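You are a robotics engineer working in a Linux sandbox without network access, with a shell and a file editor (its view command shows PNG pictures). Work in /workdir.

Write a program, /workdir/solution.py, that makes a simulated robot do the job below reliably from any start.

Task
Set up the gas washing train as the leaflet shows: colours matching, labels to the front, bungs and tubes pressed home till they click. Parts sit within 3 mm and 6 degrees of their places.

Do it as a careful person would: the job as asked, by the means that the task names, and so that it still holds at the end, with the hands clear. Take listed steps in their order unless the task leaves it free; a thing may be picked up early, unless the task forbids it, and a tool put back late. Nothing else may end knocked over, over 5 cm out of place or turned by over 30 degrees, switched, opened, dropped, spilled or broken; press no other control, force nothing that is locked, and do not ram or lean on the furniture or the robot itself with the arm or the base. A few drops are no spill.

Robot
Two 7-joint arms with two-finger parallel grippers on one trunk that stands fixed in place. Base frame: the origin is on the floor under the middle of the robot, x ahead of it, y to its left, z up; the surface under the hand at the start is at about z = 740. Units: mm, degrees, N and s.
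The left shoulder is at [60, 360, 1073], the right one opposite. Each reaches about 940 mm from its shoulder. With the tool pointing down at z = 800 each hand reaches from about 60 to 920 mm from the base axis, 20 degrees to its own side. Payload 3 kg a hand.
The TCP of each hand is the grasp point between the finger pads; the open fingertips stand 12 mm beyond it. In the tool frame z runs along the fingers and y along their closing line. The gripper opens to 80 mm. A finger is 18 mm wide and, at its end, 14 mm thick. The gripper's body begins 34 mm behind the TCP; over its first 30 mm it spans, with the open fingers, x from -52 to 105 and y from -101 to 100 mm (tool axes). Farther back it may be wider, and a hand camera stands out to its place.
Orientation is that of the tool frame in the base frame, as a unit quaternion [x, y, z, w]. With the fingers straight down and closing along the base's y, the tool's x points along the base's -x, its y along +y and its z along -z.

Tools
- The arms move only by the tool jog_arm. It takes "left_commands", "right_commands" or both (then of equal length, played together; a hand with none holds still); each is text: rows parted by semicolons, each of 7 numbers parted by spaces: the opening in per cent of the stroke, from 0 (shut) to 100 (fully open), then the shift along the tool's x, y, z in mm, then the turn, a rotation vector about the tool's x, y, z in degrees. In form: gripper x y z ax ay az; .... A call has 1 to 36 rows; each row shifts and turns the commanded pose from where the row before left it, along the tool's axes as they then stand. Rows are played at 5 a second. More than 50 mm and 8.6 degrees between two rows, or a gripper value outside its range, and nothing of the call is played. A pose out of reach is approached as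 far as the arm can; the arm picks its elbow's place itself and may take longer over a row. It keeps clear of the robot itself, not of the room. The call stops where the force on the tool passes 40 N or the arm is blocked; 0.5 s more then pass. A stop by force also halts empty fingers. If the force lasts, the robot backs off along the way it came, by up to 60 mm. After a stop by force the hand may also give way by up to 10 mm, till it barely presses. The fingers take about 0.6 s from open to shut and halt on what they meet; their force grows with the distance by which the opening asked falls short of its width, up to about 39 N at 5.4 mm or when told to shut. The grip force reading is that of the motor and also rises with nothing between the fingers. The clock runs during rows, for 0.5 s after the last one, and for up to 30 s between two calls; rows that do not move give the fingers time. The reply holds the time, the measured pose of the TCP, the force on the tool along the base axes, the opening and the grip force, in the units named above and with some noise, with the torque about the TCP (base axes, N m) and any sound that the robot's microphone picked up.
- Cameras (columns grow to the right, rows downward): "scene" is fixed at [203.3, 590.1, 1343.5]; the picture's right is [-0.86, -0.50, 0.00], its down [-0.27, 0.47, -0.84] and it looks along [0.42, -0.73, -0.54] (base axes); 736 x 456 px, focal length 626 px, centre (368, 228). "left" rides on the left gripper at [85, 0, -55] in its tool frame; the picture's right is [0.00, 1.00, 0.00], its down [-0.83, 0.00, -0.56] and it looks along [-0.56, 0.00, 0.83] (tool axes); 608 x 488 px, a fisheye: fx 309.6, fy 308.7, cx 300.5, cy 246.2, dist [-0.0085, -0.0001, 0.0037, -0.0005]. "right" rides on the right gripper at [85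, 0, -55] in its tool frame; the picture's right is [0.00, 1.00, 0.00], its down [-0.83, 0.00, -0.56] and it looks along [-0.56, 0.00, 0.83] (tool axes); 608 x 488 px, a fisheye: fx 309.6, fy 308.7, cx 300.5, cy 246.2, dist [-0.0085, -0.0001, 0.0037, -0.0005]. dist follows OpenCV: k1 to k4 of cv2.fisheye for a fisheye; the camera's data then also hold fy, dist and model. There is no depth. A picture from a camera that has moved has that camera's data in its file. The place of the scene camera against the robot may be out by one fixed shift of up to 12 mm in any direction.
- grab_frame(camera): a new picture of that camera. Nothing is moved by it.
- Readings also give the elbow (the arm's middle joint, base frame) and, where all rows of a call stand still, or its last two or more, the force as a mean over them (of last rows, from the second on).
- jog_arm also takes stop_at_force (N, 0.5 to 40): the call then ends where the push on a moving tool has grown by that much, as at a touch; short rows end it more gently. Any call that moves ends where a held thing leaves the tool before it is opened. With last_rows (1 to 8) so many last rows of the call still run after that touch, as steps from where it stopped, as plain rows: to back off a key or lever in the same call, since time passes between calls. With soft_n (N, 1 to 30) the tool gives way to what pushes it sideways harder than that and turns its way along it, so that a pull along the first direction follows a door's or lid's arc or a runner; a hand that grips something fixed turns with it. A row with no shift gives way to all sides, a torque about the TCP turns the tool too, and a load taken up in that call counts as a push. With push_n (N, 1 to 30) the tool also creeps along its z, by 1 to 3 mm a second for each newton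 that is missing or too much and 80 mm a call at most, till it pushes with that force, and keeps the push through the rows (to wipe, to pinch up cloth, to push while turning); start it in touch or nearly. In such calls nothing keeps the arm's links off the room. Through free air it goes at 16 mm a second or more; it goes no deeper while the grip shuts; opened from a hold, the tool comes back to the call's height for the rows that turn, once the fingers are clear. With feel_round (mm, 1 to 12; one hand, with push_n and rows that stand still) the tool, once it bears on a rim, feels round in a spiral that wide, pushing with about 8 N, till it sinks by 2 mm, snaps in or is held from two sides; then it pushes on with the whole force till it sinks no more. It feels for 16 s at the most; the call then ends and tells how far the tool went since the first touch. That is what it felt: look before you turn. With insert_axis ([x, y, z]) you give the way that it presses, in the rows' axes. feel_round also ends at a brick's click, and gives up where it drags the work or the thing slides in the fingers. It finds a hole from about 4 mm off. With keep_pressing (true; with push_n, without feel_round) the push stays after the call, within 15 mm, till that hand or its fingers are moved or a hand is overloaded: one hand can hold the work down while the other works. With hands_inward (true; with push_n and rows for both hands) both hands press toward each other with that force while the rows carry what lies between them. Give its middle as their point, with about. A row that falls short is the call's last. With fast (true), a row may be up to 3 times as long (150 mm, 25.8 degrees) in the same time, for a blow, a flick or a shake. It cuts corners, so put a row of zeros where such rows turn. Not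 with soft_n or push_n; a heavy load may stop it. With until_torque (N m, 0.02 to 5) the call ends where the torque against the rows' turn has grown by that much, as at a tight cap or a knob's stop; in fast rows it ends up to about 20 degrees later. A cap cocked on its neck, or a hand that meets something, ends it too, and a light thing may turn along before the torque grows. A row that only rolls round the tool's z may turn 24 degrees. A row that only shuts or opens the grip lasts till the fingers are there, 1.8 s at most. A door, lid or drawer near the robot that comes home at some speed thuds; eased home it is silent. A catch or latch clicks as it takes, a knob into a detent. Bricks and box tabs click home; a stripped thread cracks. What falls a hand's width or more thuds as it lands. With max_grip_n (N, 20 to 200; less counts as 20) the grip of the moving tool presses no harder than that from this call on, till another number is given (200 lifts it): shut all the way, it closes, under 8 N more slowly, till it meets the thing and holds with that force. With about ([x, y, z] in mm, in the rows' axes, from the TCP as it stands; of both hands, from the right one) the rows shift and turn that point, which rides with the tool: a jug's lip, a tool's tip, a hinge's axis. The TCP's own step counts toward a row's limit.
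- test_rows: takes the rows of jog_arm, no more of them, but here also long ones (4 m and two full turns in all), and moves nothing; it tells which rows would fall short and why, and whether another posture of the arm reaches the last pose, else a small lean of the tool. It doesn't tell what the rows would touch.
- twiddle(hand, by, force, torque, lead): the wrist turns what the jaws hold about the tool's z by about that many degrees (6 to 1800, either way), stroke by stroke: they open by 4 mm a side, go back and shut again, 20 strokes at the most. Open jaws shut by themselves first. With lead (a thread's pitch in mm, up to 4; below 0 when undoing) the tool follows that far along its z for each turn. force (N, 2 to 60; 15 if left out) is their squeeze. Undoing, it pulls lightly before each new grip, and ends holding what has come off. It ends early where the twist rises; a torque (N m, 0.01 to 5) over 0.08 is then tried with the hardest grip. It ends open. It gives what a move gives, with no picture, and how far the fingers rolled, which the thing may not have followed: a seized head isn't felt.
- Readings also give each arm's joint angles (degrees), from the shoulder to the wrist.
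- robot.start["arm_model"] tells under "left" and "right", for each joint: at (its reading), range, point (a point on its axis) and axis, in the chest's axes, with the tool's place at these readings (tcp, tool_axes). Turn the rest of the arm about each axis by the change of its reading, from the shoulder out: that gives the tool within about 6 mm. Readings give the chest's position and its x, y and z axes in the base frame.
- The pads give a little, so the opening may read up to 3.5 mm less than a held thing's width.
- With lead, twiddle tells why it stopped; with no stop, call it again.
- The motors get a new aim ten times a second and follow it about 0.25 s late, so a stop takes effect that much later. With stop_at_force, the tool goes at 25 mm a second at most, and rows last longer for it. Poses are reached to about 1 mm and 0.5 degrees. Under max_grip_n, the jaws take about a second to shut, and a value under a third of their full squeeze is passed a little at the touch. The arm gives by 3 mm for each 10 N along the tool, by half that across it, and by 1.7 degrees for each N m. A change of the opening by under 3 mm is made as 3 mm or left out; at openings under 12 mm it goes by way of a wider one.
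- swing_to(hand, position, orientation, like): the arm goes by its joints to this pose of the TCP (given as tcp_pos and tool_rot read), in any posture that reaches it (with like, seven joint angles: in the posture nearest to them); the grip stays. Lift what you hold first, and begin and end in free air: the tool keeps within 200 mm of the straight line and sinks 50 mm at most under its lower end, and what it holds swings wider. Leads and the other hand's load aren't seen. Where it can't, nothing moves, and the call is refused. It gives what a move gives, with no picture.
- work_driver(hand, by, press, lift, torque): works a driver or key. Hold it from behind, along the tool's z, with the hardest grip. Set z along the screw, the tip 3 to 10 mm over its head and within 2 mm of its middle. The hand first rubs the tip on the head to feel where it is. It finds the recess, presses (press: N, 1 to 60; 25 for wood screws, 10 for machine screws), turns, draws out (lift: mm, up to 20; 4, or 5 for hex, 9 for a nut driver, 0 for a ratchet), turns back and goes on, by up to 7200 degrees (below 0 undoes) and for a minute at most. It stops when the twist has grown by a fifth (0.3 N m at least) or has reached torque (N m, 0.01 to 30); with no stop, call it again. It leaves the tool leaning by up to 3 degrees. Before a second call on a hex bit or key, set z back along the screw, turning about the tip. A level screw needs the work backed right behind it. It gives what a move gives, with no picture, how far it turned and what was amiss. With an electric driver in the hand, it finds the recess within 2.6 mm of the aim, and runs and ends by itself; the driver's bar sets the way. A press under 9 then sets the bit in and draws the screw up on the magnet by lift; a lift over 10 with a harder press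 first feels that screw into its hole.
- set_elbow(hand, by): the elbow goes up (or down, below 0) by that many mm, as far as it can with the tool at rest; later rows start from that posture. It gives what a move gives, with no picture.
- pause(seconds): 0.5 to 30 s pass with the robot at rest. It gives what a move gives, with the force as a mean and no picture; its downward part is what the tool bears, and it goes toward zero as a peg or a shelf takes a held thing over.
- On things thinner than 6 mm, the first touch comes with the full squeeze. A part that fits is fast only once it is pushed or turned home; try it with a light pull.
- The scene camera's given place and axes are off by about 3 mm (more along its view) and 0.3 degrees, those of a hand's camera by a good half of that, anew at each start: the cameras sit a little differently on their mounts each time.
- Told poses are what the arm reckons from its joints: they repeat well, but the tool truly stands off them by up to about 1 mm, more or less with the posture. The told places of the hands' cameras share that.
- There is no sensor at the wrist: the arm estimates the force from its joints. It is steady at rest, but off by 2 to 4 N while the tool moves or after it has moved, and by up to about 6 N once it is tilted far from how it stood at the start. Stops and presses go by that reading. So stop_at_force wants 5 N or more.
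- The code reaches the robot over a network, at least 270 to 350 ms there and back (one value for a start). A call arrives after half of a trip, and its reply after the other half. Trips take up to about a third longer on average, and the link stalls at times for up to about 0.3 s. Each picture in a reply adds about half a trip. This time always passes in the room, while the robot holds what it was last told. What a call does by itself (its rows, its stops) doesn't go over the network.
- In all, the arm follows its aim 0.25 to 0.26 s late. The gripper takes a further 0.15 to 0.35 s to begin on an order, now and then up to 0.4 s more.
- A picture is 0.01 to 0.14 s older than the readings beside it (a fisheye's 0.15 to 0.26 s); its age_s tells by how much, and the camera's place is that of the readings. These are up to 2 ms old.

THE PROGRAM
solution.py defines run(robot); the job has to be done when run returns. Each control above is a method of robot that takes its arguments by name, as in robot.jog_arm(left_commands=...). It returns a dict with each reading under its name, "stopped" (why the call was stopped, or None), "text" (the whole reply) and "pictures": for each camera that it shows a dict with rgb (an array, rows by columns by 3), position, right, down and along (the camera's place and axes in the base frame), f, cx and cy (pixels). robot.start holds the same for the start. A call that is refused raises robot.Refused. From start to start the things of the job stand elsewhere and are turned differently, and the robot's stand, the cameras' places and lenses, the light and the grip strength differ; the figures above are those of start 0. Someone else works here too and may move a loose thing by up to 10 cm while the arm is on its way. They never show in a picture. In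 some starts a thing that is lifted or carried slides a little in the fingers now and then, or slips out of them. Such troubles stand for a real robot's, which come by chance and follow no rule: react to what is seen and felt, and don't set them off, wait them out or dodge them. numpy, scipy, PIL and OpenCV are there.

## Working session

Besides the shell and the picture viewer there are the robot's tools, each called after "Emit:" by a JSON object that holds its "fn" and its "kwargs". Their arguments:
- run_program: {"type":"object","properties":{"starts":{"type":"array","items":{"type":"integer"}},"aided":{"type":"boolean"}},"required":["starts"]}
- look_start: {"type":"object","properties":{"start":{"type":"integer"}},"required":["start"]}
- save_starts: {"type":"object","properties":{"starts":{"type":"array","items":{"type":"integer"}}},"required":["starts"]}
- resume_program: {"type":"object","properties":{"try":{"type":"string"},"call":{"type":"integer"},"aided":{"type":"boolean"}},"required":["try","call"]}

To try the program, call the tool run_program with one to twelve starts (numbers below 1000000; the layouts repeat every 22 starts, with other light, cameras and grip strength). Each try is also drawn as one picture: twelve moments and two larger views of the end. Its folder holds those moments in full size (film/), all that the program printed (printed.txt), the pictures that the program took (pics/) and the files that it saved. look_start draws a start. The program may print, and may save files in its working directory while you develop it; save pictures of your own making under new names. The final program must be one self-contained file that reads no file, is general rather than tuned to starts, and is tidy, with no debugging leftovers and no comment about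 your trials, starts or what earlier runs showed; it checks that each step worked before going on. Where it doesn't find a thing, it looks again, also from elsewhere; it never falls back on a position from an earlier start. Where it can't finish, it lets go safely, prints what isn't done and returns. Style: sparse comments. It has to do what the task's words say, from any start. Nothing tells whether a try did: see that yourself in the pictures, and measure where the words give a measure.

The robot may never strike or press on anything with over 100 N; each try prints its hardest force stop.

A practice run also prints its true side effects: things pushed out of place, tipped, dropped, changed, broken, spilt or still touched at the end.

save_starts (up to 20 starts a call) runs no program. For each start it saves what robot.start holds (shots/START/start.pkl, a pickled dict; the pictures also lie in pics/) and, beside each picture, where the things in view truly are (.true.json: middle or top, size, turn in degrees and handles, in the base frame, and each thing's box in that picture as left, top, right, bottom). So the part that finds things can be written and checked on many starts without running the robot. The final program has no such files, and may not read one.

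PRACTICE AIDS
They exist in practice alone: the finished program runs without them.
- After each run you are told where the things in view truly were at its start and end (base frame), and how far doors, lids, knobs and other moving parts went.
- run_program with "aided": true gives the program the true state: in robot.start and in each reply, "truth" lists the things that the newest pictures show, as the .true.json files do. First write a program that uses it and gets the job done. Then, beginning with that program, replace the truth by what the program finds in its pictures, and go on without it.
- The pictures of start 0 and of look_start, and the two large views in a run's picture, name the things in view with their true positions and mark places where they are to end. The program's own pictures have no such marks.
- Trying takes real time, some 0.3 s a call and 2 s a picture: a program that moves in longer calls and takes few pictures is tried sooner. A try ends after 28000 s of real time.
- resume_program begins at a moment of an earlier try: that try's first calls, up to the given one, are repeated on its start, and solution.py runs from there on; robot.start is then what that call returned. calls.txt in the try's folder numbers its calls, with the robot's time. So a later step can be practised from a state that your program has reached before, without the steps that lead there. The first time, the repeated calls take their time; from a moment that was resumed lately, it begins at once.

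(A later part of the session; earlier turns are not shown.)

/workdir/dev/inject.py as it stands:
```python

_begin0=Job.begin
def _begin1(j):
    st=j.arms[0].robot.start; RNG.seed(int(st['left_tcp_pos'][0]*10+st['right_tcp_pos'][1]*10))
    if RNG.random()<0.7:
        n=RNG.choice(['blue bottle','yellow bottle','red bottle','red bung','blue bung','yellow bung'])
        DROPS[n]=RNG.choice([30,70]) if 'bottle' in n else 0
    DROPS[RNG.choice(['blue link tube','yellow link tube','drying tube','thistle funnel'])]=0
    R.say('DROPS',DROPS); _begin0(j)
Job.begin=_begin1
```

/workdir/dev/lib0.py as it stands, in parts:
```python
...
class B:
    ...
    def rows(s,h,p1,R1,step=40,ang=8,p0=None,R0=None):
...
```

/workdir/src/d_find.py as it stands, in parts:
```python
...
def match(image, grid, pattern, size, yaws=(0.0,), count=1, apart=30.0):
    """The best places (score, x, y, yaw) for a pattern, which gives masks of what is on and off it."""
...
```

Emit:
{"fn": "run_program", "kwargs": {"starts": [84,85,86,87,88,89,90,91,92,93,94,105], "aided": true}}

```text
start 84: the program ran to its end; ended at 1183 s after 586 calls; force stops 0; side effects: none; picture: runs/027_start84/film.png
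truly, at the start (base frame, mm): generator bottle middle [454.0, 34.0, 782.0], turned 77.0 degrees; wash bottle middle [676.0, 384.0, 782.0], turned -97.0 degrees; trap bottle middle [552.0, 288.0, 782.0], turned -83.0 degrees; red bung middle [623.0, 274.0, 753.0], turned -66.0 degrees; blue bung middle [764.0, -169.0, 753.0], turned -67.0 degrees; yellow bung middle [567.0, -186.0, 753.0], turned 160.0 degrees; blue link tube middle [757.0, 148.0, 805.0], turned -91.0 degrees; yellow link tube middle [754.0, -21.0, 805.0], turned -91.0 degrees; thistle funnel middle [587.0, 306.0, 750.0], turned 23.0 degrees; drying tube middle [759.0, 228.0, 848.0], turned -91.0 degrees; tubing rack middle [756.0, 83.0, 783.0], turned -91.0 degrees; leaflet middle [925.0, 101.0, 873.0], turned -88.0 degrees
truly, at the end (base frame, mm): generator bottle middle [585.0, 151.0, 788.0], turned -90.0 degrees; wash bottle middle [586.0, 61.0, 788.0], turned -90.0 degrees; trap bottle middle [586.0, -29.0, 788.0], turned -90.0 degrees; red bung middle [585.0, 151.0, 831.0], turned -91.0 degrees; blue bung middle [586.0, 61.0, 831.0], turned -89.0 degrees; yellow bung middle [586.0, -29.0, 831.0], turned -90.0 degrees; blue link tube middle [585.0, 100.0, 823.0], turned -89.0 degrees; yellow link tube middle [586.0, 10.0, 823.0], turned -90.0 degrees; thistle funnel middle [585.0, 151.0, 844.0], turned -150.0 degrees; drying tube middle [672.0, 81.0, 749.0], turned -32.0 degrees; sodium ball middle [599.0, 500.0, 763.0], turned -90.0 degrees; chloride ball middle [599.0, 560.0, 772.0], turned -90.0 degrees; chloride ball middle [661.0, 500.0, 772.0], turned -90.0 degrees
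the red bung slipped out: looking again.
the blue bung isn't where it was: looking again.
the drying tube slipped out: looking again.
The drying tube isn't in place.

start 85: the program ran to its end; ended at 1404 s after 710 calls; force stops 0; side effects: none; picture: runs/027_start85/film.png
truly, at the start (base frame, mm): generator bottle middle [506.0, -388.0, 782.0], turned 110.0 degrees; wash bottle middle [762.0, 166.0, 782.0], turned -89.0 degrees; trap bottle middle [675.0, 38.0, 782.0], turned 78.0 degrees; red bung middle [676.0, 145.0, 753.0], turned -41.0 degrees; blue bung middle [635.0, -263.0, 753.0], turned 26.0 degrees; yellow bung middle [546.0, -216.0, 753.0], turned -36.0 degrees; blue link tube middle [763.0, -6.0, 805.0], turned -93.0 degrees; yellow link tube middle [756.0, -175.0, 805.0], turned -93.0 degrees; thistle funnel middle [428.0, -37.0, 749.0], turned 20.0 degrees; drying tube middle [767.0, 75.0, 848.0], turned -93.0 degrees; sodium ball middle [599.0, 520.0, 763.0], turned -90.0 degrees; chloride ball middle [599.0, 460.0, 772.0], turned -90.0 degrees; lattice stand middle [615.0, 660.0, 809.0], turned -90.0 degrees; chloride ball middle [661.0, 520.0, 772.0], turned -90.0 degrees; sodium ball middle [599.0, 400.0, 763.0], turned -90.0 degrees; peg board middle [630.0, 460.0, 751.0], turned -90.0 degrees
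truly, at the end (base frame, mm): generator bottle middle [585.0, 51.0, 788.0], turned -90.0 degrees; wash bottle middle [585.0, -39.0, 788.0], turned -90.0 degrees; trap bottle middle [586.0, -130.0, 788.0], turned -90.0 degrees; red bung middle [585.0, 51.0, 831.0], turned -90.0 degrees; blue bung middle [585.0, -39.0, 831.0], turned -91.0 degrees; yellow bung middle [586.0, -130.0, 831.0], turned -86.0 degrees; blue link tube middle [585.0, 0.0, 823.0], turned -90.0 degrees; yellow link tube middle [585.0, -90.0, 823.0], turned -89.0 degrees; thistle funnel middle [585.0, 51.0, 844.0], turned -15.0 degrees; drying tube middle [586.0, -140.0, 866.0], turned 0.0 degrees; sodium ball middle [599.0, 400.0, 763.0], turned -90.0 degrees; chloride ball middle [599.0, 460.0, 772.0], turned -90.0 degrees; chloride ball middle [661.0, 400.0, 772.0], turned -90.0 degrees; sodium ball middle [599.0, 520.0, 763.0], turned -90.0 degrees; peg board middle [630.0, 460.0, 751.0], turned -90.0 degrees; sodium ball middle [661.0, 460.0, 763.0], turned -90.0 degrees
the yellow bung slipped out: looking again.
the blue link tube slipped out: looking again.

start 86: the program ran to its end; ended at 1536 s after 719 calls; force stops 0; side effects: none; picture: runs/027_start86/film.png
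truly, at the start (base frame, mm): generator bottle middle [546.0, 5.0, 782.0], turned -78.0 degrees; wash bottle middle [767.0, 367.0, 782.0], turned -82.0 degrees; trap bottle middle [876.0, 212.0, 782.0], turned 19.0 degrees; red bung middle [625.0, 308.0, 753.0], turned -176.0 degrees; blue bung middle [695.0, -268.0, 753.0], turned 148.0 degrees; yellow bung middle [667.0, -176.0, 753.0], turned -113.0 degrees; blue link tube middle [785.0, 125.0, 805.0], turned -90.0 degrees; yellow link tube middle [785.0, -44.0, 805.0], turned -90.0 degrees; thistle funnel middle [753.0, -29.0, 752.0], turned 39.0 degrees; drying tube middle [785.0, 205.0, 848.0], turned -90.0 degrees; sodium ball middle [649.0, 500.0, 763.0], turned -90.0 degrees; chloride ball middle [711.0, 500.0, 772.0], turned -90.0 degrees; tubing rack middle [785.0, 60.0, 783.0], turned -90.0 degrees; chloride ball middle [649.0, 560.0, 772.0], turned -90.0 degrees
truly, at the end (base frame, mm): generator bottle middle [635.0, 151.0, 788.0], turned -90.0 degrees; wash bottle middle [635.0, 61.0, 788.0], turned -90.0 degrees; trap bottle middle [635.0, -29.0, 788.0], turned -91.0 degrees; red bung middle [635.0, 151.0, 831.0], turned -90.0 degrees; blue bung middle [635.0, 61.0, 831.0], turned -90.0 degrees; yellow bung middle [635.0, -29.0, 831.0], turned -90.0 degrees; blue link tube middle [635.0, 100.0, 823.0], turned -89.0 degrees; yellow link tube middle [635.0, 10.0, 823.0], turned -90.0 degrees; thistle funnel middle [635.0, 151.0, 844.0], turned -46.0 degrees; drying tube middle [758.0, 73.0, 751.0], turned -53.0 degrees; sodium ball middle [649.0, 500.0, 763.0], turned -90.0 degrees; chloride ball middle [649.0, 560.0, 772.0], turned -90.0 degrees
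the yellow bung slipped out: looking again.
the yellow bung isn't where it was: looking again.
the drying tube slipped out: looking again.
The drying tube didn't click.
no clear way: looking again.

start 87: the program ran to its end; ended at 2944 s after 1361 calls; force stops 0; side effects: none; picture: runs/027_start87/film.png
truly, at the start (base frame, mm): generator bottle middle [561.0, 53.0, 782.0], turned 127.0 degrees; wash bottle middle [723.0, 353.0, 782.0], turned 10.0 degrees; trap bottle middle [577.0, 379.0, 782.0], turned 169.0 degrees; red bung middle [708.0, 280.0, 753.0], turned -79.0 degrees; blue bung middle [787.0, -226.0, 753.0], turned 25.0 degrees; yellow bung middle [620.0, -138.0, 753.0], turned 173.0 degrees; blue link tube middle [794.0, 142.0, 805.0], turned -90.0 degrees; yellow link tube middle [794.0, -27.0, 805.0], turned -90.0 degrees; thistle funnel middle [777.0, -315.0, 749.0], turned -61.0 degrees; drying tube middle [794.0, 222.0, 848.0], turned -90.0 degrees; sodium ball middle [649.0, 500.0, 763.0], turned -90.0 degrees; chloride ball middle [711.0, 500.0, 772.0], turned -90.0 degrees; chloride ball middle [649.0, 560.0, 772.0], turned -90.0 degrees; tubing rack middle [794.0, 77.0, 783.0], turned -90.0 degrees; peg board middle [680.0, 560.0, 751.0], turned -90.0 degrees; sodium ball middle [711.0, 560.0, 763.0], turned -90.0 degrees
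truly, at the end (base frame, mm): generator bottle middle [635.0, 151.0, 788.0], turned -90.0 degrees; wash bottle middle [636.0, 61.0, 788.0], turned -90.0 degrees; trap bottle middle [635.0, -30.0, 788.0], turned -90.0 degrees; red bung middle [635.0, 151.0, 831.0], turned -90.0 degrees; blue bung middle [636.0, 61.0, 831.0], turned -90.0 degrees; yellow bung middle [635.0, -30.0, 831.0], turned -90.0 degrees; blue link tube middle [635.0, 100.0, 823.0], turned -90.0 degrees; yellow link tube middle [666.0, -6.0, 840.0], turned -142.0 degrees; thistle funnel middle [635.0, 151.0, 844.0], turned -14.0 degrees; drying tube middle [790.0, 222.0, 848.0], turned -90.0 degrees; sodium ball middle [649.0, 500.0, 763.0], turned -90.0 degrees; chloride ball middle [649.0, 560.0, 772.0], turned -90.0 degrees
the yellow bung slipped out: looking again.
the yellow link tube slipped out: looking again.
the yellow link tube slid in the fingers: looking again.
the yellow link tube isn't where it was: looking again.
the yellow link tube isn't where it was: looking again.
the yellow link tube isn't where it was: looking again.
the yellow link tube isn't where it was: looking again.
the yellow link tube isn't where it was: looking again.
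the yellow link tube isn't where it was: looking again.
the yellow link tube isn't where it was: looking again.
the yellow link tube isn't where it was: looking again.
the yellow link tube isn't where it was: looking again.
the yellow link tube isn't where it was: looking again.
the yellow link tube isn't where it was: looking again.
the yellow link tube isn't where it was: looking again.
the yellow link tube isn't where it was: looking again.
the yellow link tube isn't where it was: looking again.
the yellow link tube isn't where it was: looking again.
the yellow link tube isn't where it was: looking again.
the yellow link tube isn't where it was: looking again.
The yellow link tube isn't in place.
The drying tube isn't in place.

start 88: the program ran to its end; ended at 1249 s after 641 calls; force stops 0; side effects: none; picture: runs/027_start88/film.png
truly, at the start (base frame, mm): generator bottle middle [520.0, -145.0, 782.0], turned -72.0 degrees; wash bottle middle [611.0, 217.0, 782.0], turned -13.0 degrees; trap bottle middle [497.0, -13.0, 782.0], turned -168.0 degrees; red bung middle [769.0, 159.0, 753.0], turned -75.0 degrees; blue bung middle [623.0, -328.0, 753.0], turned -177.0 degrees; yellow bung middle [741.0, -180.0, 753.0], turned -166.0 degrees; blue link tube middle [823.0, 4.0, 805.0], turned -92.0 degrees; yellow link tube middle [817.0, -165.0, 805.0], turned -92.0 degrees; thistle funnel middle [610.0, 106.0, 751.0], turned -161.0 degrees; drying tube middle [825.0, 84.0, 848.0], turned -92.0 degrees; tubing rack middle [820.0, -61.0, 783.0], turned -92.0 degrees; chloride ball middle [711.0, 400.0, 772.0], turned -90.0 degrees; sodium ball middle [649.0, 400.0, 763.0], turned -90.0 degrees; chloride ball middle [649.0, 460.0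, 772.0], turned -90.0 degrees; thumb nut middle [810.0, 396.0, 755.0], turned 90.0 degrees
truly, at the end (base frame, mm): generator bottle middle [636.0, 51.0, 788.0], turned -90.0 degrees; wash bottle middle [634.0, -39.0, 788.0], turned -90.0 degrees; trap bottle middle [635.0, -129.0, 788.0], turned -89.0 degrees; red bung middle [636.0, 51.0, 831.0], turned -90.0 degrees; blue bung middle [634.0, -39.0, 831.0], turned -90.0 degrees; yellow bung middle [635.0, -129.0, 832.0], turned -84.0 degrees; blue link tube middle [635.0, 0.0, 823.0], turned -91.0 degrees; yellow link tube middle [621.0, -93.0, 824.0], turned -68.0 degrees; thistle funnel middle [636.0, 51.0, 844.0], turned -80.0 degrees; drying tube middle [637.0, -140.0, 867.0], turned -104.0 degrees; sodium ball middle [649.0, 400.0, 763.0], turned -90.0 degrees; chloride ball middle [649.0, 460.0, 772.0], turned -90.0 degrees; chloride ball middle [711.0, 400.0, 772.0], turned -90.0 degrees; sodium ball middle [649.0, 520.0, 763.0], turned -90.0 degrees; peg board middle [680.0, 460.0, 751.0], turned -90.0 degrees; sodium ball middle [711.0, 460.0, 763.0], turned -90.0 degrees
the red bung slipped out: looking again.
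the blue link tube slipped out: looking again.

start 89: the program ran to its end; ended at 1045 s after 521 calls; force stops 0; side effects: none; picture: runs/027_start89/film.png
truly, at the start (base frame, mm): generator bottle middle [867.0, -29.0, 782.0], turned 123.0 degrees; wash bottle middle [566.0, 236.0, 782.0], turned -50.0 degrees; trap bottle middle [544.0, 57.0, 782.0], turned -120.0 degrees; red bung middle [577.0, 152.0, 753.0], turned -57.0 degrees; blue bung middle [597.0, -188.0, 753.0], turned 21.0 degrees; yellow bung middle [707.0, -135.0, 753.0], turned -150.0 degrees; blue link tube middle [785.0, 75.0, 805.0], turned -90.0 degrees; yellow link tube middle [785.0, -94.0, 805.0], turned -90.0 degrees; thistle funnel middle [728.0, 61.0, 749.0], turned -9.0 degrees; drying tube middle [785.0, 155.0, 848.0], turned -90.0 degrees; sodium ball middle [649.0, 450.0, 763.0], turned -90.0 degrees; chloride ball middle [711.0, 450.0, 772.0], turned -90.0 degrees; chloride ball middle [649.0, 510.0, 772.0], turned -90.0 degrees; peg board middle [680.0, 510.0, 751.0], turned -90.0 degrees; sodium ball middle [711.0, 510.0, 763.0], turned -90.0 degrees; sodium ball middle [649.0, 570.0, 763.0], turned -90.0 degrees
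truly, at the end (base frame, mm): generator bottle middle [635.0, 101.0, 788.0], turned -90.0 degrees; wash bottle middle [636.0, 10.0, 788.0], turned -90.0 degrees; trap bottle middle [636.0, -80.0, 788.0], turned -89.0 degrees; red bung middle [635.0, 101.0, 831.0], turned -89.0 degrees; blue bung middle [636.0, 10.0, 831.0], turned -90.0 degrees; yellow bung middle [636.0, -80.0, 831.0], turned -90.0 degrees; blue link tube middle [635.0, 50.0, 823.0], turned -90.0 degrees; yellow link tube middle [636.0, -40.0, 823.0], turned -90.0 degrees; thistle funnel middle [635.0, 101.0, 844.0], turned -28.0 degrees; drying tube middle [635.0, -91.0, 866.0], turned -75.0 degrees; sodium ball middle [649.0, 450.0, 763.0], turned -90.0 degrees; chloride ball middle [649.0, 510.0, 772.0], turned -90.0 degrees; chloride ball middle [711.0, 450.0, 772.0], turned -90.0 degrees
the yellow link tube slipped out: looking again.

start 90: the program ran to its end; ended at 1001 s after 507 calls; force stops 1, the hardest at 40 N; side effects: none; picture: runs/027_start90/film.png
truly, at the start (base frame, mm): generator bottle middle [631.0, -322.0, 782.0], turned -86.0 degrees; wash bottle middle [590.0, 190.0, 782.0], turned 116.0 degrees; trap bottle middle [486.0, 261.0, 782.0], turned 113.0 degrees; red bung middle [758.0, 284.0, 753.0], turned -32.0 degrees; blue bung middle [820.0, -174.0, 753.0], turned 6.0 degrees; yellow bung middle [658.0, -168.0, 753.0], turned 157.0 degrees; blue link tube middle [873.0, 128.0, 805.0], turned -82.0 degrees; yellow link tube middle [895.0, -39.0, 805.0], turned -82.0 degrees; thistle funnel middle [642.0, 12.0, 766.0], turned -42.0 degrees; drying tube middle [862.0, 208.0, 848.0], turned -82.0 degrees; sodium ball middle [699.0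, 500.0, 763.0], turned -90.0 degrees
truly, at the end (base frame, mm): generator bottle middle [685.0, 150.0, 788.0], turned -89.0 degrees; wash bottle middle [685.0, 60.0, 788.0], turned -90.0 degrees; trap bottle middle [685.0, -30.0, 788.0], turned -90.0 degrees; red bung middle [685.0, 150.0, 831.0], turned -89.0 degrees; blue bung middle [685.0, 60.0, 831.0], turned -89.0 degrees; yellow bung middle [685.0, -30.0, 831.0], turned -90.0 degrees; blue link tube middle [685.0, 100.0, 823.0], turned -90.0 degrees; yellow link tube middle [685.0, 10.0, 823.0], turned -90.0 degrees; thistle funnel middle [685.0, 150.0, 844.0], turned -44.0 degrees; drying tube middle [685.0, -41.0, 866.0], turned -105.0 degrees
the blue link tube slipped out: looking again.

start 91: the program ran to its end; ended at 763 s after 363 calls; force stops 0; side effects: none; picture: runs/027_start91/film.png
truly, at the start (base frame, mm): generator bottle middle [802.0, -155.0, 782.0], turned -66.0 degrees; wash bottle middle [709.0, 351.0, 782.0], turned -75.0 degrees; trap bottle middle [510.0, 96.0, 782.0], turned -46.0 degrees; red bung middle [664.0, 267.0, 753.0], turned -64.0 degrees; blue bung middle [601.0, -263.0, 753.0], turned 68.0 degrees; yellow bung middle [642.0, -152.0, 753.0], turned -58.0 degrees; blue link tube middle [807.0, 197.0, 805.0], turned -88.0 degrees; yellow link tube middle [814.0, 28.0, 805.0], turned -88.0 degrees; thistle funnel middle [563.0, -64.0, 749.0], turned 0.0 degrees; drying tube middle [803.0, 277.0, 848.0], turned -88.0 degrees; tubing rack middle [810.0, 133.0, 783.0], turned -88.0 degrees; sodium ball middle [649.0, 500.0, 763.0], turned -90.0 degrees; leaflet middle [967.0, 87.0, 873.0], turned -91.0 degrees; chloride ball middle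 [711.0, 500.0, 772.0], turned -90.0 degrees
truly, at the end (base frame, mm): generator bottle middle [636.0, 150.0, 788.0], turned -90.0 degrees; wash bottle middle [748.0, 136.0, 767.0], turned -110.0 degrees; trap bottle middle [635.0, -30.0, 788.0], turned -91.0 degrees; red bung middle [636.0, 150.0, 831.0], turned -90.0 degrees; blue bung middle [601.0, -263.0, 753.0], turned 68.0 degrees; yellow bung middle [635.0, -30.0, 831.0], turned -91.0 degrees; blue link tube middle [808.0, 197.0, 805.0], turned -88.0 degrees; yellow link tube middle [815.0, 28.0, 805.0], turned -87.0 degrees; thistle funnel middle [636.0, 150.0, 844.0], turned -1.0 degrees; drying tube middle [634.0, -41.0, 866.0], turned -120.0 degrees; sodium ball middle [649.0, 500.0, 763.0], turned -90.0 degrees; chloride ball middle [649.0, 560.0, 772.0], turned -90.0 degrees
the blue bottle slipped out: looking again.
The blue bottle isn't in place.
The blue bung isn't in place.
The blue link tube isn't in place.
The yellow link tube isn't in place.

start 92: the program ran to its end; ended at 1179 s after 573 calls; force stops 0; side effects: none; picture: runs/027_start92/film.png
truly, at the start (base frame, mm): generator bottle middle [476.0, 31.0, 782.0], turned 80.0 degrees; wash bottle middle [659.0, 314.0, 782.0], turned 18.0 degrees; trap bottle middle [677.0, 97.0, 782.0], turned 28.0 degrees; red bung middle [671.0, 218.0, 753.0], turned -105.0 degrees; blue bung middle [617.0, -273.0, 753.0], turned -132.0 degrees; yellow bung middle [537.0, -158.0, 753.0], turned -146.0 degrees; blue link tube middle [787.0, 61.0, 805.0], turned -94.0 degrees; yellow link tube middle [774.0, -107.0, 805.0], turned -94.0 degrees; thistle funnel middle [696.0, -88.0, 749.0], turned -8.0 degrees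; drying tube middle [792.0, 142.0, 848.0], turned -94.0 degrees; sodium ball middle [599.0, 450.0, 763.0], turned -90.0 degrees; chloride ball middle [661.0, 450.0, 772.0], turned -90.0 degrees; chloride ball middle [599.0, 510.0, 772.0], turned -90.0 degrees; tubing rack middle [782.0, -3.0, 783.0], turned -94.0 degrees; sodium ball middle [661.0, 510.0, 763.0], turned -90.0 degrees; peg board middle [630.0, 510.0, 751.0], turned -90.0 degrees
truly, at the end (base frame, mm): generator bottle middle [586.0, 100.0, 788.0], turned -90.0 degrees; wash bottle middle [586.0, 10.0, 788.0], turned -90.0 degrees; trap bottle middle [586.0, -80.0, 788.0], turned -90.0 degrees; red bung middle [586.0, 100.0, 831.0], turned -90.0 degrees; blue bung middle [586.0, 10.0, 831.0], turned -89.0 degrees; yellow bung middle [586.0, -80.0, 831.0], turned -90.0 degrees; blue link tube middle [586.0, 50.0, 823.0], turned -90.0 degrees; yellow link tube middle [586.0, -40.0, 823.0], turned -90.0 degrees; thistle funnel middle [586.0, 100.0, 844.0], turned -56.0 degrees; drying tube middle [586.0, -91.0, 866.0], turned -136.0 degrees; sodium ball middle [599.0, 450.0, 763.0], turned -90.0 degrees; chloride ball middle [599.0, 510.0, 772.0], turned -90.0 degrees; chloride ball middle [661.0, 450.0, 772.0], turned -90.0 degrees; peg board middle [630.0, 510.0, 751.0], turned -90.0 degrees; sodium ball middle [599.0, 570.0, 763.0], turned -90.0 degrees; sodium ball middle [661.0, 510.0, 763.0], turned -90.0 degrees
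the thistle funnel slipped out: looking again.
the yellow bung slipped out: looking again.
the yellow bung slipped out: looking again.

start 93: the program ran to its end; ended at 1523 s after 730 calls; force stops 0; side effects: none; picture: runs/027_start93/film.png
truly, at the start (base frame, mm): generator bottle middle [846.0, -272.0, 782.0], turned 155.0 degrees; wash bottle middle [541.0, 144.0, 782.0], turned -171.0 degrees; trap bottle middle [594.0, -69.0, 782.0], turned -14.0 degrees; red bung middle [646.0, 201.0, 753.0], turned -142.0 degrees; blue bung middle [609.0, -255.0, 753.0], turned -169.0 degrees; yellow bung middle [765.0, -148.0, 753.0], turned 60.0 degrees; blue link tube middle [868.0, 91.0, 805.0], turned -79.0 degrees; yellow link tube middle [901.0, -74.0, 805.0], turned -79.0 degrees; thistle funnel middle [732.0, 151.0, 749.0], turned 38.0 degrees; drying tube middle [852.0, 170.0, 848.0], turned -79.0 degrees
truly, at the end (base frame, mm): generator bottle middle [685.0, 99.0, 788.0], turned -90.0 degrees; wash bottle middle [686.0, 10.0, 788.0], turned -90.0 degrees; trap bottle middle [686.0, -80.0, 788.0], turned -90.0 degrees; red bung middle [685.0, 99.0, 831.0], turned -89.0 degrees; blue bung middle [686.0, 10.0, 831.0], turned -90.0 degrees; yellow bung middle [686.0, -80.0, 831.0], turned -90.0 degrees; blue link tube middle [709.0, 256.0, 745.0], turned 112.0 degrees; yellow link tube middle [685.0, -41.0, 823.0], turned -90.0 degrees; thistle funnel middle [685.0, 99.0, 844.0], turned 31.0 degrees; drying tube middle [686.0, -91.0, 866.0], turned -120.0 degrees; sodium ball middle [699.0, 450.0, 763.0], turned -90.0 degrees; chloride ball middle [699.0, 510.0, 772.0], turned -90.0 degrees
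the yellow bottle isn't where it was: looking again.
the yellow bottle slipped out: looking again.
the yellow bottle slid in the fingers: looking again.
the blue link tube slipped out: looking again.
The blue link tube isn't in place.

start 94: the program ran to its end; ended at 2587 s after 1207 calls; force stops 0; side effects: none; picture: runs/027_start94/film.png
truly, at the start (base frame, mm): generator bottle middle [521.0, -24.0, 782.0], turned -44.0 degrees; wash bottle middle [813.0, 269.0, 782.0], turned 31.0 degrees; trap bottle middle [583.0, 321.0, 782.0], turned -3.0 degrees; red bung middle [677.0, 242.0, 753.0], turned -37.0 degrees; blue bung middle [586.0, -264.0, 753.0], turned 65.0 degrees; yellow bung middle [596.0, -138.0, 753.0], turned -112.0 degrees; blue link tube middle [845.0, 105.0, 805.0], turned -101.0 degrees; yellow link tube middle [814.0, -61.0, 805.0], turned -101.0 degrees; thistle funnel middle [690.0, 142.0, 764.0], turned 32.0 degrees; drying tube middle [860.0, 184.0, 848.0], turned -101.0 degrees; sodium ball middle [649.0, 500.0, 763.0], turned -90.0 degrees; chloride ball middle [711.0, 500.0, 772.0], turned -90.0 degrees; chloride ball middle [649.0, 560.0, 772.0], turned -90.0 degrees
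truly, at the end (base frame, mm): generator bottle middle [634.0, 150.0, 788.0], turned -90.0 degrees; wash bottle middle [635.0, 60.0, 788.0], turned -90.0 degrees; trap bottle middle [636.0, -30.0, 788.0], turned -90.0 degrees; red bung middle [634.0, 150.0, 831.0], turned -89.0 degrees; blue bung middle [635.0, 60.0, 830.0], turned -88.0 degrees; yellow bung middle [636.0, -30.0, 831.0], turned -89.0 degrees; blue link tube middle [635.0, 99.0, 822.0], turned -90.0 degrees; yellow link tube middle [638.0, 324.0, 745.0], turned 14.0 degrees; thistle funnel middle [634.0, 150.0, 844.0], turned -165.0 degrees; drying tube middle [636.0, -41.0, 866.0], turned 60.0 degrees; sodium ball middle [649.0, 500.0, 763.0], turned -90.0 degrees; chloride ball middle [649.0, 560.0, 772.0], turned -90.0 degrees
the yellow link tube slipped out: looking again.
the arm fell short: looking again.
the arm fell short: looking again.
the arm fell short: looking again.
the arm fell short: looking again.
the arm fell short: looking again.
the arm fell short: looking again.
the arm fell short: looking again.
the arm fell short: looking again.
the arm fell short: looking again.
The yellow link tube isn't in place.

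start 105: the program ran to its end; ended at 1193 s after 577 calls; force stops 0; side effects: none; picture: runs/027_start105/film.png
truly, at the start (base frame, mm): generator bottle middle [508.0, -17.0, 782.0], turned -12.0 degrees; wash bottle middle [684.0, 412.0, 782.0], turned 34.0 degrees; trap bottle middle [469.0, 149.0, 782.0], turned -107.0 degrees; red bung middle [616.0, 282.0, 753.0], turned -153.0 degrees; blue bung middle [748.0, -160.0, 753.0], turned -122.0 degrees; yellow bung middle [612.0, -134.0, 753.0], turned -111.0 degrees; blue link tube middle [785.0, 125.0, 805.0], turned -90.0 degrees; yellow link tube middle [785.0, -44.0, 805.0], turned -90.0 degrees; thistle funnel middle [859.0, 87.0, 752.0], turned -133.0 degrees; drying tube middle [785.0, 205.0, 848.0], turned -90.0 degrees; tubing rack middle [785.0, 60.0, 783.0], turned -90.0 degrees
truly, at the end (base frame, mm): generator bottle middle [636.0, 150.0, 788.0], turned -90.0 degrees; wash bottle middle [635.0, 60.0, 788.0], turned -89.0 degrees; trap bottle middle [636.0, -30.0, 788.0], turned -90.0 degrees; red bung middle [636.0, 150.0, 831.0], turned -89.0 degrees; blue bung middle [635.0, 60.0, 831.0], turned -92.0 degrees; yellow bung middle [636.0, -30.0, 831.0], turned -90.0 degrees; blue link tube middle [636.0, 100.0, 823.0], turned -91.0 degrees; yellow link tube middle [635.0, 10.0, 823.0], turned -90.0 degrees; thistle funnel middle [702.0, 93.0, 750.0], turned 18.0 degrees; drying tube middle [636.0, -41.0, 866.0], turned -136.0 degrees; sodium ball middle [649.0, 500.0, 763.0], turned -90.0 degrees; chloride ball middle [649.0, 560.0, 772.0], turned -90.0 degrees
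the yellow bottle isn't where it was: looking again.
the thistle funnel slipped out: looking again.
The thistle funnel isn't in place.
```

```bash
cd /workdir
for s in 84 86 87 88 91 93 94 105; do W=520 ./ov 027_start$s | sed -E 's/\|[0-9]+ [rby]bo [-0-9 ]+//g; s/!([0-9]+)-slipped-out/!\1/g'; done; cat /tmp/t46.txt
```

```text
== 027_start84 |0 DROPS> |120 rbu DROP !136 |173 rbu 1 PT |207 bbu !216-it-was |253 bbu 1 PT |288 ybu 1 PT |322 bli 1 1 PT |368 yli 1 1 PT |410 fun> -0 |429 fun 2 PT |466 dry DROP !483

== 027_start86 |0 DROPS> |85 ybo> 0 |133 rbu 1 PT |167 bbu 1 PT |206 ybu DROP !222 |261 ybu !269-it-was |304 ybu 1 PT |336 bli 27 2 PT |383 yli 2 2 PT |463 dry DROP !480 |517 dry 5 5 PF -6 PF |606 fun> !619-clear-way |658 fun> -1 |678 fun 2 PT

== 027_start87 |0 DROPS> |114 rbu 1 PT |145 bbu 1 PT |181 ybu DROP !206 |245 ybu> 1 |306 ybu 1 PT |347 bli 1 1 PT |390 yli DROP !407 |443 yli> 0 |463 yli 1 !507-the-fingers !510 |548 yli !552-it-was |588 yli !592-it-was |627 yli !631-it-was |667 yli !671-it-was |707 yli !711-it-was |747 yli !752-it-was |790 yli !794-it-was |830 fun> 0 |852 fun 1 PT |925 yli !929-it-was |965 yli !969-it-was |1006 yli !1010-it-was |1047 yli !1051-it-was |1087 yli !1091-it-was |1127 

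== 027_start88 |0 DROPS> |112 rbu DROP !128 |165 rbu 1 PT |196 bbu 1 PT |232 ybu 1 PT |265 bli DROP !281 |318 bli> 0 |340 bli -0 75 78 24 1 PT |418 yli 30 29 PF 23 PF 22 PF 19 PT |530 fun 2 PT |569 dry 36 34 26 24 36 35 2 PT

== 027_start91 |0 DROPS> |60 bbo DROP !78 |172 rbu 1 PT |208 ybu 1 PT |239 fun 2 PT |278 dry 30 30 2 PT

== 027_start93 |0 DROPS> |36 fun> 0 |53 rbo |58 rbo> -1 |130 ybo !136-it-was |173 ybo> DROP !189 |228 ybo !247-the-fingers |290 ybo> 0 |377 rbu 1 PT |413 bbu 1 PT |449 ybu 1 PT |490 bli DROP !508 |578 yli 27 1 PT |622 fun 2 PT |660 dry 2 PT

== 027_start94 |0 DROPS> |36 fun> -1 |81 bbo> 0 |160 rbu 1 PT |193 bbu 1 PT |229 ybu 1 PT |266 bli -1 1 PT |309 yli DROP !326 |362 yli -0 !395-fell-short |444 yli 0 !477-fell-short |526 yli -1 !559-fell-short |608 yli 0 !641-fell-short |689 yli -1 !722-fell-short |770 yli 0 !803-fell-short |852 yli -1 !885-fell-short |933 yli -0 !966-fell-short |1014 yli -0 !1047-fell-short |1095 fun 2 PT |1133 dry 1 PT

== 027_start105 |0 DROPS> |36 dry> 0 |82 bbo> -0 |128 ybo !133-it-was |196 rbu 1 PT |229 bbu 1 PT |263 ybu 1 PT |299 bli 26 2 PT |340 yli 1 1 PT |389 fun> DROP !411 |480 dry 31 31 31 31 3 PT

69 yellow link tube [761. 221. 784.] 139.0 drop [785.9  24.5 953.9] rack [810. 133.] tray [635.  59.] sleeve [728. 214. 746.] x [-0.2  1.  -0. ] z [-0.6 -0.1 -0.8] 5
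 aloft 17576
 table ok 17548
  left clear 2232 29.2 ik 9172 arm 9044 both 1234 station 1597 0.4
  right clear 2232 29.2 ik 125 arm 0 both 0 station 0 inf
73 yellow link tube [712. 103. 790.] 150.0 drop [734.5 -95.  949.4] rack [735.   8.] tray [585.  11.] sleeve [687.  95. 748.] x [-0.3  0.9  0. ] z [-0.5 -0.1 -0.9] 3
 aloft 23444
 table ok 23312
  left clear 654 13.4 ik 15957 arm 15871 both 327 station 463 0.5
  right clear 654 13.4 ik 4577 arm 4223 both 347 station 403 0.4
65 blue link tube [917. 191. 788.] 145 drop [917. 191. 788.] rack [795.  78.] tray [637.  60.] sleeve [887. 193. 747.] x [0.1 1.  0. ] z [-0.6  0.  -0.8] 5
 aloft 19086
 table ok 19030
  left clear 1 0.2 ik 1106 arm 466 both 0 station 2 5.7
  right clear 1 0.2 ik 0 arm 0 both 0 station 0 inf
Traceback (most recent call last):
  File "/workdir/dev/t46.py", line 10, in <module>
    ims.append(wire(s['run'].view(s['close'][0]),part,part.pose,130,1.3))
                                  ~~~~~~~~~~^^^
TypeError: 'NoneType' object is not subscriptable
```

```bash
cd /workdir && cat > dev/t47.py <<'P'
import re,glob,sys,numpy as np
for d in sorted(glob.glob('runs/0[2-9][0-9]_*')):
    if d[5:8]<'022': continue
    try: L=open(d+'/log.txt').read().split('\n')
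    except: continue
    for i,l in enumerate(L):
        if 'TROUBLE' in l and ('slipped' in l or 'slid' in l) and not any(' DROP ' in x for x in L[max(i-9,0):i]):
            j=max(k for k in range(i) if 'MOVE' in L[k]); rows=[(float(m[1]),np.array(eval(m[2])),float(m[3]),x) for x in L[j:i] if (m:=re.match(r'\d+ t(\S+) \w+ \w .*?p(\[.*?\]) w(\S+)',x))]
            g=[k for k in range(1,len(rows)) if rows[k][2]<rows[k-1][2]-5 and rows[k-1][2]<79 and np.linalg.norm(rows[k][1]-rows[k-1][1])<4]
            if not g: continue
            g=g[0]; P=np.array([r[1] for r in rows[g:]])
            print(d[5:],l.split('TROUBLE the ')[1][:28],f'dt{rows[-2][0]-rows[g][0]:.0f} path{np.linalg.norm(np.diff(P,axis=0),axis=1).sum():.0f} rise{P[-1,2]-P[0,2]:.0f}',[r[2] for r in rows[g:]][-5:])
P
python3 dev/t47.py; ls -d runs/02[2-7]* | wc -l
```

```text
022_start51 yellow bottle slipped out dt6 path224 rise30 [49.8, 49.8, 12.4, 0.0, 0.0]
022_start51 thistle funnel slipped out dt2 path130 rise81 [29.1, 29.1, 0.0]
023_start58 yellow bottle slipped out dt4 path106 rise105 [49.9, 49.9, 9.9, 0.0]
024_start60 blue bung slipped out dt5 path106 rise105 [34.1, 34.1, 27.6, 0.0]
024_start62 yellow bottle slipped out dt7 path229 rise109 [49.9, 49.9, 49.9, 0.0, 0.0]
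024_start65 drying tube slid in the fing dt15 path454 rise72 [17.1, 17.1, 17.1, 17.1, 17.1]
025_start76 blue bottle slid in the fing dt5 path151 rise33 [49.8, 49.8, 42.8, 42.8]
025_start76 yellow bottle slid in the fi dt3 path33 rise33 [49.8, 44.9, 44.9]
027_start87 yellow link tube slid in the dt65 path687 rise131 [8.4, 8.4, 8.4, 3.5, 3.5]
027_start87 yellow link tube slipped out dt71 path765 rise162 [3.5, 3.5, 4.0, 0.0, 0.0]
027_start92 yellow bung slipped out dt20 path315 rise18 [33.9, 33.9, 33.9, 0.0, 0.0]
027_start93 yellow bottle slid in the fi dt10 path312 rise35 [49.1, 49.1, 49.1, 49.4, 49.4]
50
```

```bash
cd /workdir && Q=1 ./lg 027_start94 362 396 170 | grep -v "^[0-9]* swi" | cut -c1-170 | tail -22
```

```text
377 jog l  p[613.9,328.5,849.3] w8.6 F[1.0,0.9,2.3] q[1,40,7,93,-13,84,-122]  
378 jog l  p[599.6,339.0,848.1] w8.6 F[0.6,0.5,2.8] q[-5,44,12,88,-10,94,-145]  
379 jog l  p[585.5,347.7,847.1] w8.6 F[1.5,2.0,3.3] q[-11,48,16,83,-9,103,-167]  
380 jog l  p[580.8,349.8,848.1] w8.6 F[0.5,1.2,1.5] q[-12,50,17,82,-9,105,-172]  
381 jog l stop=7 p[580.9,349.9,822.5] w8.6 F[0.8,0.4,2.7] q[-12,52,17,81,-9,103,-172] STOP13 force
#381 lower -0.09
382 jog l  p[578.8,349.9,853.1] w8.4 F[0.1,0.3,0.0] q[-18,30,20,111,-10,69,-172]  
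#382 swivel [569.9 389.5 873.6 y-89.9 l0.3] T[569,389,823] y-91 l0
383 jog l  p[479.8,350.1,853.4] w8.4 F[-0.6,0.7,1.6] q[-22,16,22,133,-6,60,-174]  
384 jog l  p[454.4,264.7,852.9] w8.4 F[-0.6,1.3,-0.3] q[-16,14,28,136,-2,58,-167]  
385 jog l  p[454.2,151.0,853.1] w8.4 F[-0.5,1.6,1.5] q[-8,20,32,130,0,58,-156]  
387 jog l  p[454.8,37.5,853.2] w8.4 F[1.2,1.1,0.9] q[25,25,10,118,13,61,-154]  
388 jog l  p[525.8,9.2,895.3] w8.4 F[0.0,-0.9,0.5] q[26,31,8,99,11,73,-152]  
389 jog l  p[620.9,9.1,950.2] w8.4 F[-1.2,-0.1,0.6] q[23,44,7,70,8,91,-152]  
390 jog l  p[645.0,8.5,964.3] w8.4 F[-1.6,0.6,2.1] q[23,49,7,58,7,97,-152]  
392 jog l  p[644.2,-28.9,964.5] w8.4 F[1.3,-0.6,1.7] q[26,56,8,46,7,101,-148]  
#393 held yellow link tube 2 [0.1,0.1,-1.3,-0.2,2.2,-0.3] tip [3.2,0.2,-2.6] 0.79
#393 home yellow link tube [636.8 10.2 874.0 y-89.9 l0.0] vs tray [0.0,-0.3]
394 jog l  p[654.7,-24.3,951.9] w8.4 F[0.5,0.8,-0.1] q[26,68,8,26,7,111,-148]  
395 jog l  p[655.8,-23.0,951.4] w8.4 F[-1.2,2.6,0.8] q[26,68,8,26,7,111,-149]  
#395 !!! TROUBLE the arm fell short
396 jog l stop=14 p[654.0,-21.9,965.6] w8.4 F[-1.6,-1.6,2.3] q[26,68,8,24,7,112,-148]  
```

```bash
cd /workdir && ./lg 027_start87 463 512 150 | grep -E "^#|stop|STOP" | cut -c1-165; echo; ./lg 027_start86 517 606 150 | grep -E "^#|STOP" | cut -c1-165 | head -24
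```

```text
#463 === MOVE yellow link tube left fit 3.81 tool [423.2 -7.9 755.8 y120.0 l145.6] to [624.3 -29.8 864.0 y-0.5 l126.0] cpu218
#467 locate yellow link tube 2 [470.0 -10.0 746.0 y-60.0 l88.4] [468.7 -9.7 746.0 y-59.9 l88.4] T[444,34,745] y-150 l88
470 jog l stop=12 p[429.2,-19.8,776.7] w26.0 F[1.2,-0.9,-0.5]  
#471 locate yellow link tube 3 [468.7 -9.7 746.0 y-59.9 l88.4] [469.5 -9.8 746.0 y-59.3 l88.4] T[444,34,745] y-150 l88
472 jog l stop=9 p[423.0,-7.4,755.6] w26.0 F[1.3,-1.0,-1.7]  
474 jog l stop=14 p[422.5,-8.1,850.3] w8.8 F[0.3,-0.2,-0.7]  
485 jog l stop=7 p[479.1,-15.6,823.1] w8.8 F[0.9,0.0,-1.7] STOP13 force
#485 lower 0.60
#486 swivel [450.5 -44.6 874.5 y60.2 l0.2] T[450,-44,824] y61 l0
#499 held yellow link tube 2 [1.9,-0.0,2.9,2.1,3.0,2.6] tip [6.1,-1.4,1.1] 0.82
#499 home yellow link tube [635.3 9.4 874.0 y-89.7 l0.0] vs tray [0.1,0.1]
#501 held yellow link tube 1 [-0.3,0.0,0.3,-0.2,-0.1,0.0] tip [-0.4,0.4,0.4] 0.73
#501 held yellow link tube 1 [-1.4,-0.0,1.4,-0.8,-1.7,-1.1] tip [-4.0,0.4,2.5] 0.81
#501 home yellow link tube [635.4 9.3 874.0 y-89.4 l0.0] vs tray [0.2,0.1]
#503 held yellow link tube 1 [-0.2,-0.0,0.1,-0.2,0.2,-0.1] tip [0.2,0.2,-0.0] 0.82
#503 held yellow link tube 1 [-0.1,-0.0,0.1,-0.0,-0.1,-0.1] tip [-0.2,0.0,0.1] 0.78
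#503 home yellow link tube [635.7 9.3 874.0 y-89.3 l0.0] vs tray [0.5,0.1]
506 jog l stop=7 p[625.4,-31.4,886.3] w3.5 F[-1.2,-2.7,0.7] STOP24 force
#507 !!! TROUBLE the yellow link tube slid in the fingers
508 jog l stop=14 p[625.1,-30.3,921.4] w4.0 F[-0.9,-0.3,-1.0]  
509 jog l  p[582.3,-27.1,917.9] w0.0 F[1.2,-0.8,0.5] STOP4 the held thing left the tool; the commanded pose is now the measured one 
#510 !!! TROUBLE the yellow link tube slipped out
512 jog l stop=14 p[574.7,-32.5,991.7] w9.9 F[1.5,-0.8,-0.9]  

#517 likeliest thistle funnel [116,129] [751.7 -27.3 753.7 y-142.0 l86.6] 0.99 usual [747.4 -31.1 755.0 y39.7 l89.6] T[752,-28,752] y113 l87
#517 likeliest drying tube [116,129] [659.6 -104.9 752.1 y-126.5 l88.0] 1.01 usual None T[646,-124,749] y-36 l90
#517 search rboD bboD yboD rbuD bbuD ybuD bliD yliD tfuF dtuF
#517 === MOVE drying tube left fit 7.10 tool [625.2 -151.3 761.3 y53.5 l143.0] to [639.5 -34.6 902.0 y-119.8 l129.0] cpu359
#522 locate drying tube 2 [659.6 -104.9 752.1 y-126.5 l88.0] [656.9 -108.8 748.6 y-127.1 l90.0] T[646,-124,749] y-36 l90
#526 locate drying tube 3 [656.9 -108.8 748.6 y-127.1 l90.0] [657.5 -108.1 751.1 y-127.0 l90.2] T[646,-124,749] y-36 l90
#529 swivel [657.9 -108.5 846.7 y-127.1 l90.5] T[646,-123,844] y-37 l90
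#538 held drying tube 2 [-2.1,-0.0,-1.9,2.4,7.6,-2.6] tip [5.3,-5.4,-11.0] 0.50
#538 home drying tube [634.4 -40.6 844.0 y-89.8 l0.0] vs tray [-1.9,0.4]
#541 held drying tube 1 [0.0,0.0,0.0,-1.8,0.2,1.5] tip [0.3,3.4,-0.0] 0.62
#541 held drying tube 1 [-0.1,0.0,0.7,-0.3,-1.1,-0.2] tip [-1.1,-0.0,2.0] 0.60
#541 home drying tube [633.9 -41.5 844.0 y-89.8 l0.0] vs tray [-2.3,-0.5]
#543 held drying tube 1 [-0.2,0.0,-0.1,-0.1,1.0,-0.1] tip [0.7,0.0,-1.3] 0.56
#543 held drying tube 1 [-0.1,-0.0,0.7,0.6,-1.0,0.6] tip [-1.0,0.2,2.0] 0.50
#543 home drying tube [634.0 -41.6 844.0 y-89.8 l0.0] vs tray [-2.3,-0.6]
545 jog l stop=7 p[638.4,-34.4,904.6] w16.3 F[-0.2,-4.3,2.5] STOP14 force
#545 lower 4.52
546 jog l stop=12 p[639.2,-34.4,904.6] w16.3 F[0.4,-2.9,3.1] STOP6 force
#546 lower 4.52
#557 press False 903.30 []
#562 lower -5.50
#604 press False 867.30 []
#606 === MOVE thistle funnel right aside 6.90 tool [703.6 -66.2 762.8 y-178.5 l169.4] to [543.8 -279.9 760.9 y-66.6 l169.2] cpu442
```

```bash
cd /workdir && ./lg 027_start88 340 530 150 | grep -E "^#|STOP" | grep -v -E "locate|refit" | sed -E 's/ link tube//' | awk '!/held/ || / 2 \[/' | cut -c1-125 | head -42
```

```text
#340 === MOVE blue left fit 3.75 tool [423.2 -27.9 755.8 y120.0 l145.6] to [623.8 -39.4 864.0 y-0.5 l126.0] cpu157
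359 jog l stop=7 p[440.2,24.6,822.6] w8.7 F[-0.8,-3.1,-0.2] STOP13 force
#359 lower -0.48
#360 swivel [409.4 -3.3 872.9 y59.9 l0.2] T[409,-3,823] y59 l1
#373 held blue 2 [-0.2,-0.1,-1.8,2.4,2.7,2.1] tip [3.8,-2.2,-3.5] 0.86
#373 home blue [635.1 -0.5 874.0 y-89.7 l0.0] vs tray [0.3,0.0]
#375 home blue [635.0 -0.4 874.0 y-90.2 l0.0] vs tray [0.2,0.1]
377 jog l stop=7 p[625.2,-39.9,927.8] w8.5 F[0.0,-0.3,1.8] STOP8 force
#377 lower 74.92
#382 held blue 2 [0.8,0.0,-1.0,0.5,1.1,0.7] tip [2.3,-0.3,-1.7] 0.92
#382 home blue [635.2 -0.4 874.0 y-90.2 l0.0] vs tray [0.4,0.1]
#384 home blue [635.5 -0.3 874.0 y-90.1 l0.0] vs tray [0.8,0.2]
387 jog l stop=7 p[627.4,-39.9,930.8] w8.5 F[0.2,-1.4,1.9] STOP7 force
#387 lower 78.02
#392 held blue 2 [0.7,0.0,-0.9,0.5,1.1,0.5] tip [2.2,-0.4,-1.6] 0.88
#392 home blue [635.0 -0.4 874.0 y-90.0 l0.0] vs tray [0.2,0.1]
#394 home blue [635.4 -0.3 874.0 y-90.2 l0.0] vs tray [0.6,0.2]
396 jog l stop=7 p[622.9,-40.8,876.6] w8.8 F[-0.2,0.2,1.2] STOP27 force
#396 lower 23.94
401 jog l stop=7 p[636.4,0.3,893.0] w0.0 F[-0.3,0.5,2.1] STOP20 force
#401 lower 1.00
#416 press True 891.50 ['snap']
#418 === MOVE yellow right fit 0.00 tool [815.9 -164.7 858.0 y-91.6 l180.0] to [632.6 -89.3 876.0 y-86.3 l180.0] cpu167
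#436 held yellow 2 [0.2,-0.0,-0.8,0.9,2.5,0.0] tip [5.0,-1.6,-2.6] 0.52
#436 home yellow [632.4 -90.0 874.0 y-86.0 l0.0] vs tray [-2.5,0.5]
#438 home yellow [632.5 -90.0 874.0 y-85.8 l0.0] vs tray [-2.4,0.5]
#440 home yellow [632.6 -90.0 874.0 y-85.7 l0.0] vs tray [-2.3,0.4]
442 jog r stop=7 p[632.6,-90.5,905.4] w10.7 F[-2.5,-1.5,-1.3] STOP24 force
#442 lower 29.73
447 jog r stop=7 p[633.6,-90.4,920.9] w0.0 F[-0.2,-1.2,1.5] STOP10 force
#447 lower 28.90
#465 press False 915.60 ['pop']
468 jog r stop=7 p[634.5,-104.6,915.3] w0.0 F[-4.2,1.6,-1.8] STOP12 force
#468 lower 23.30
#489 press False 908.00 ['pop']
492 jog r stop=7 p[632.9,-74.5,913.5] w0.0 F[-2.4,0.6,-1.1] STOP13 force
#492 lower 21.50
#509 press False 912.40 ['pop']
512 jog r stop=7 p[635.0,-105.2,911.3] w0.0 F[-1.0,-1.7,2.3] STOP13 force
#512 lower 19.30
#528 press True 909.20 ['pop','snap']
#530 === MOVE thistle funnel left fit 3.01 tool [661.2 153.8 759.6 y-160.8 l137.8] to [638.8 51.0 910.1 y25.5 l137.0] cpu174
```

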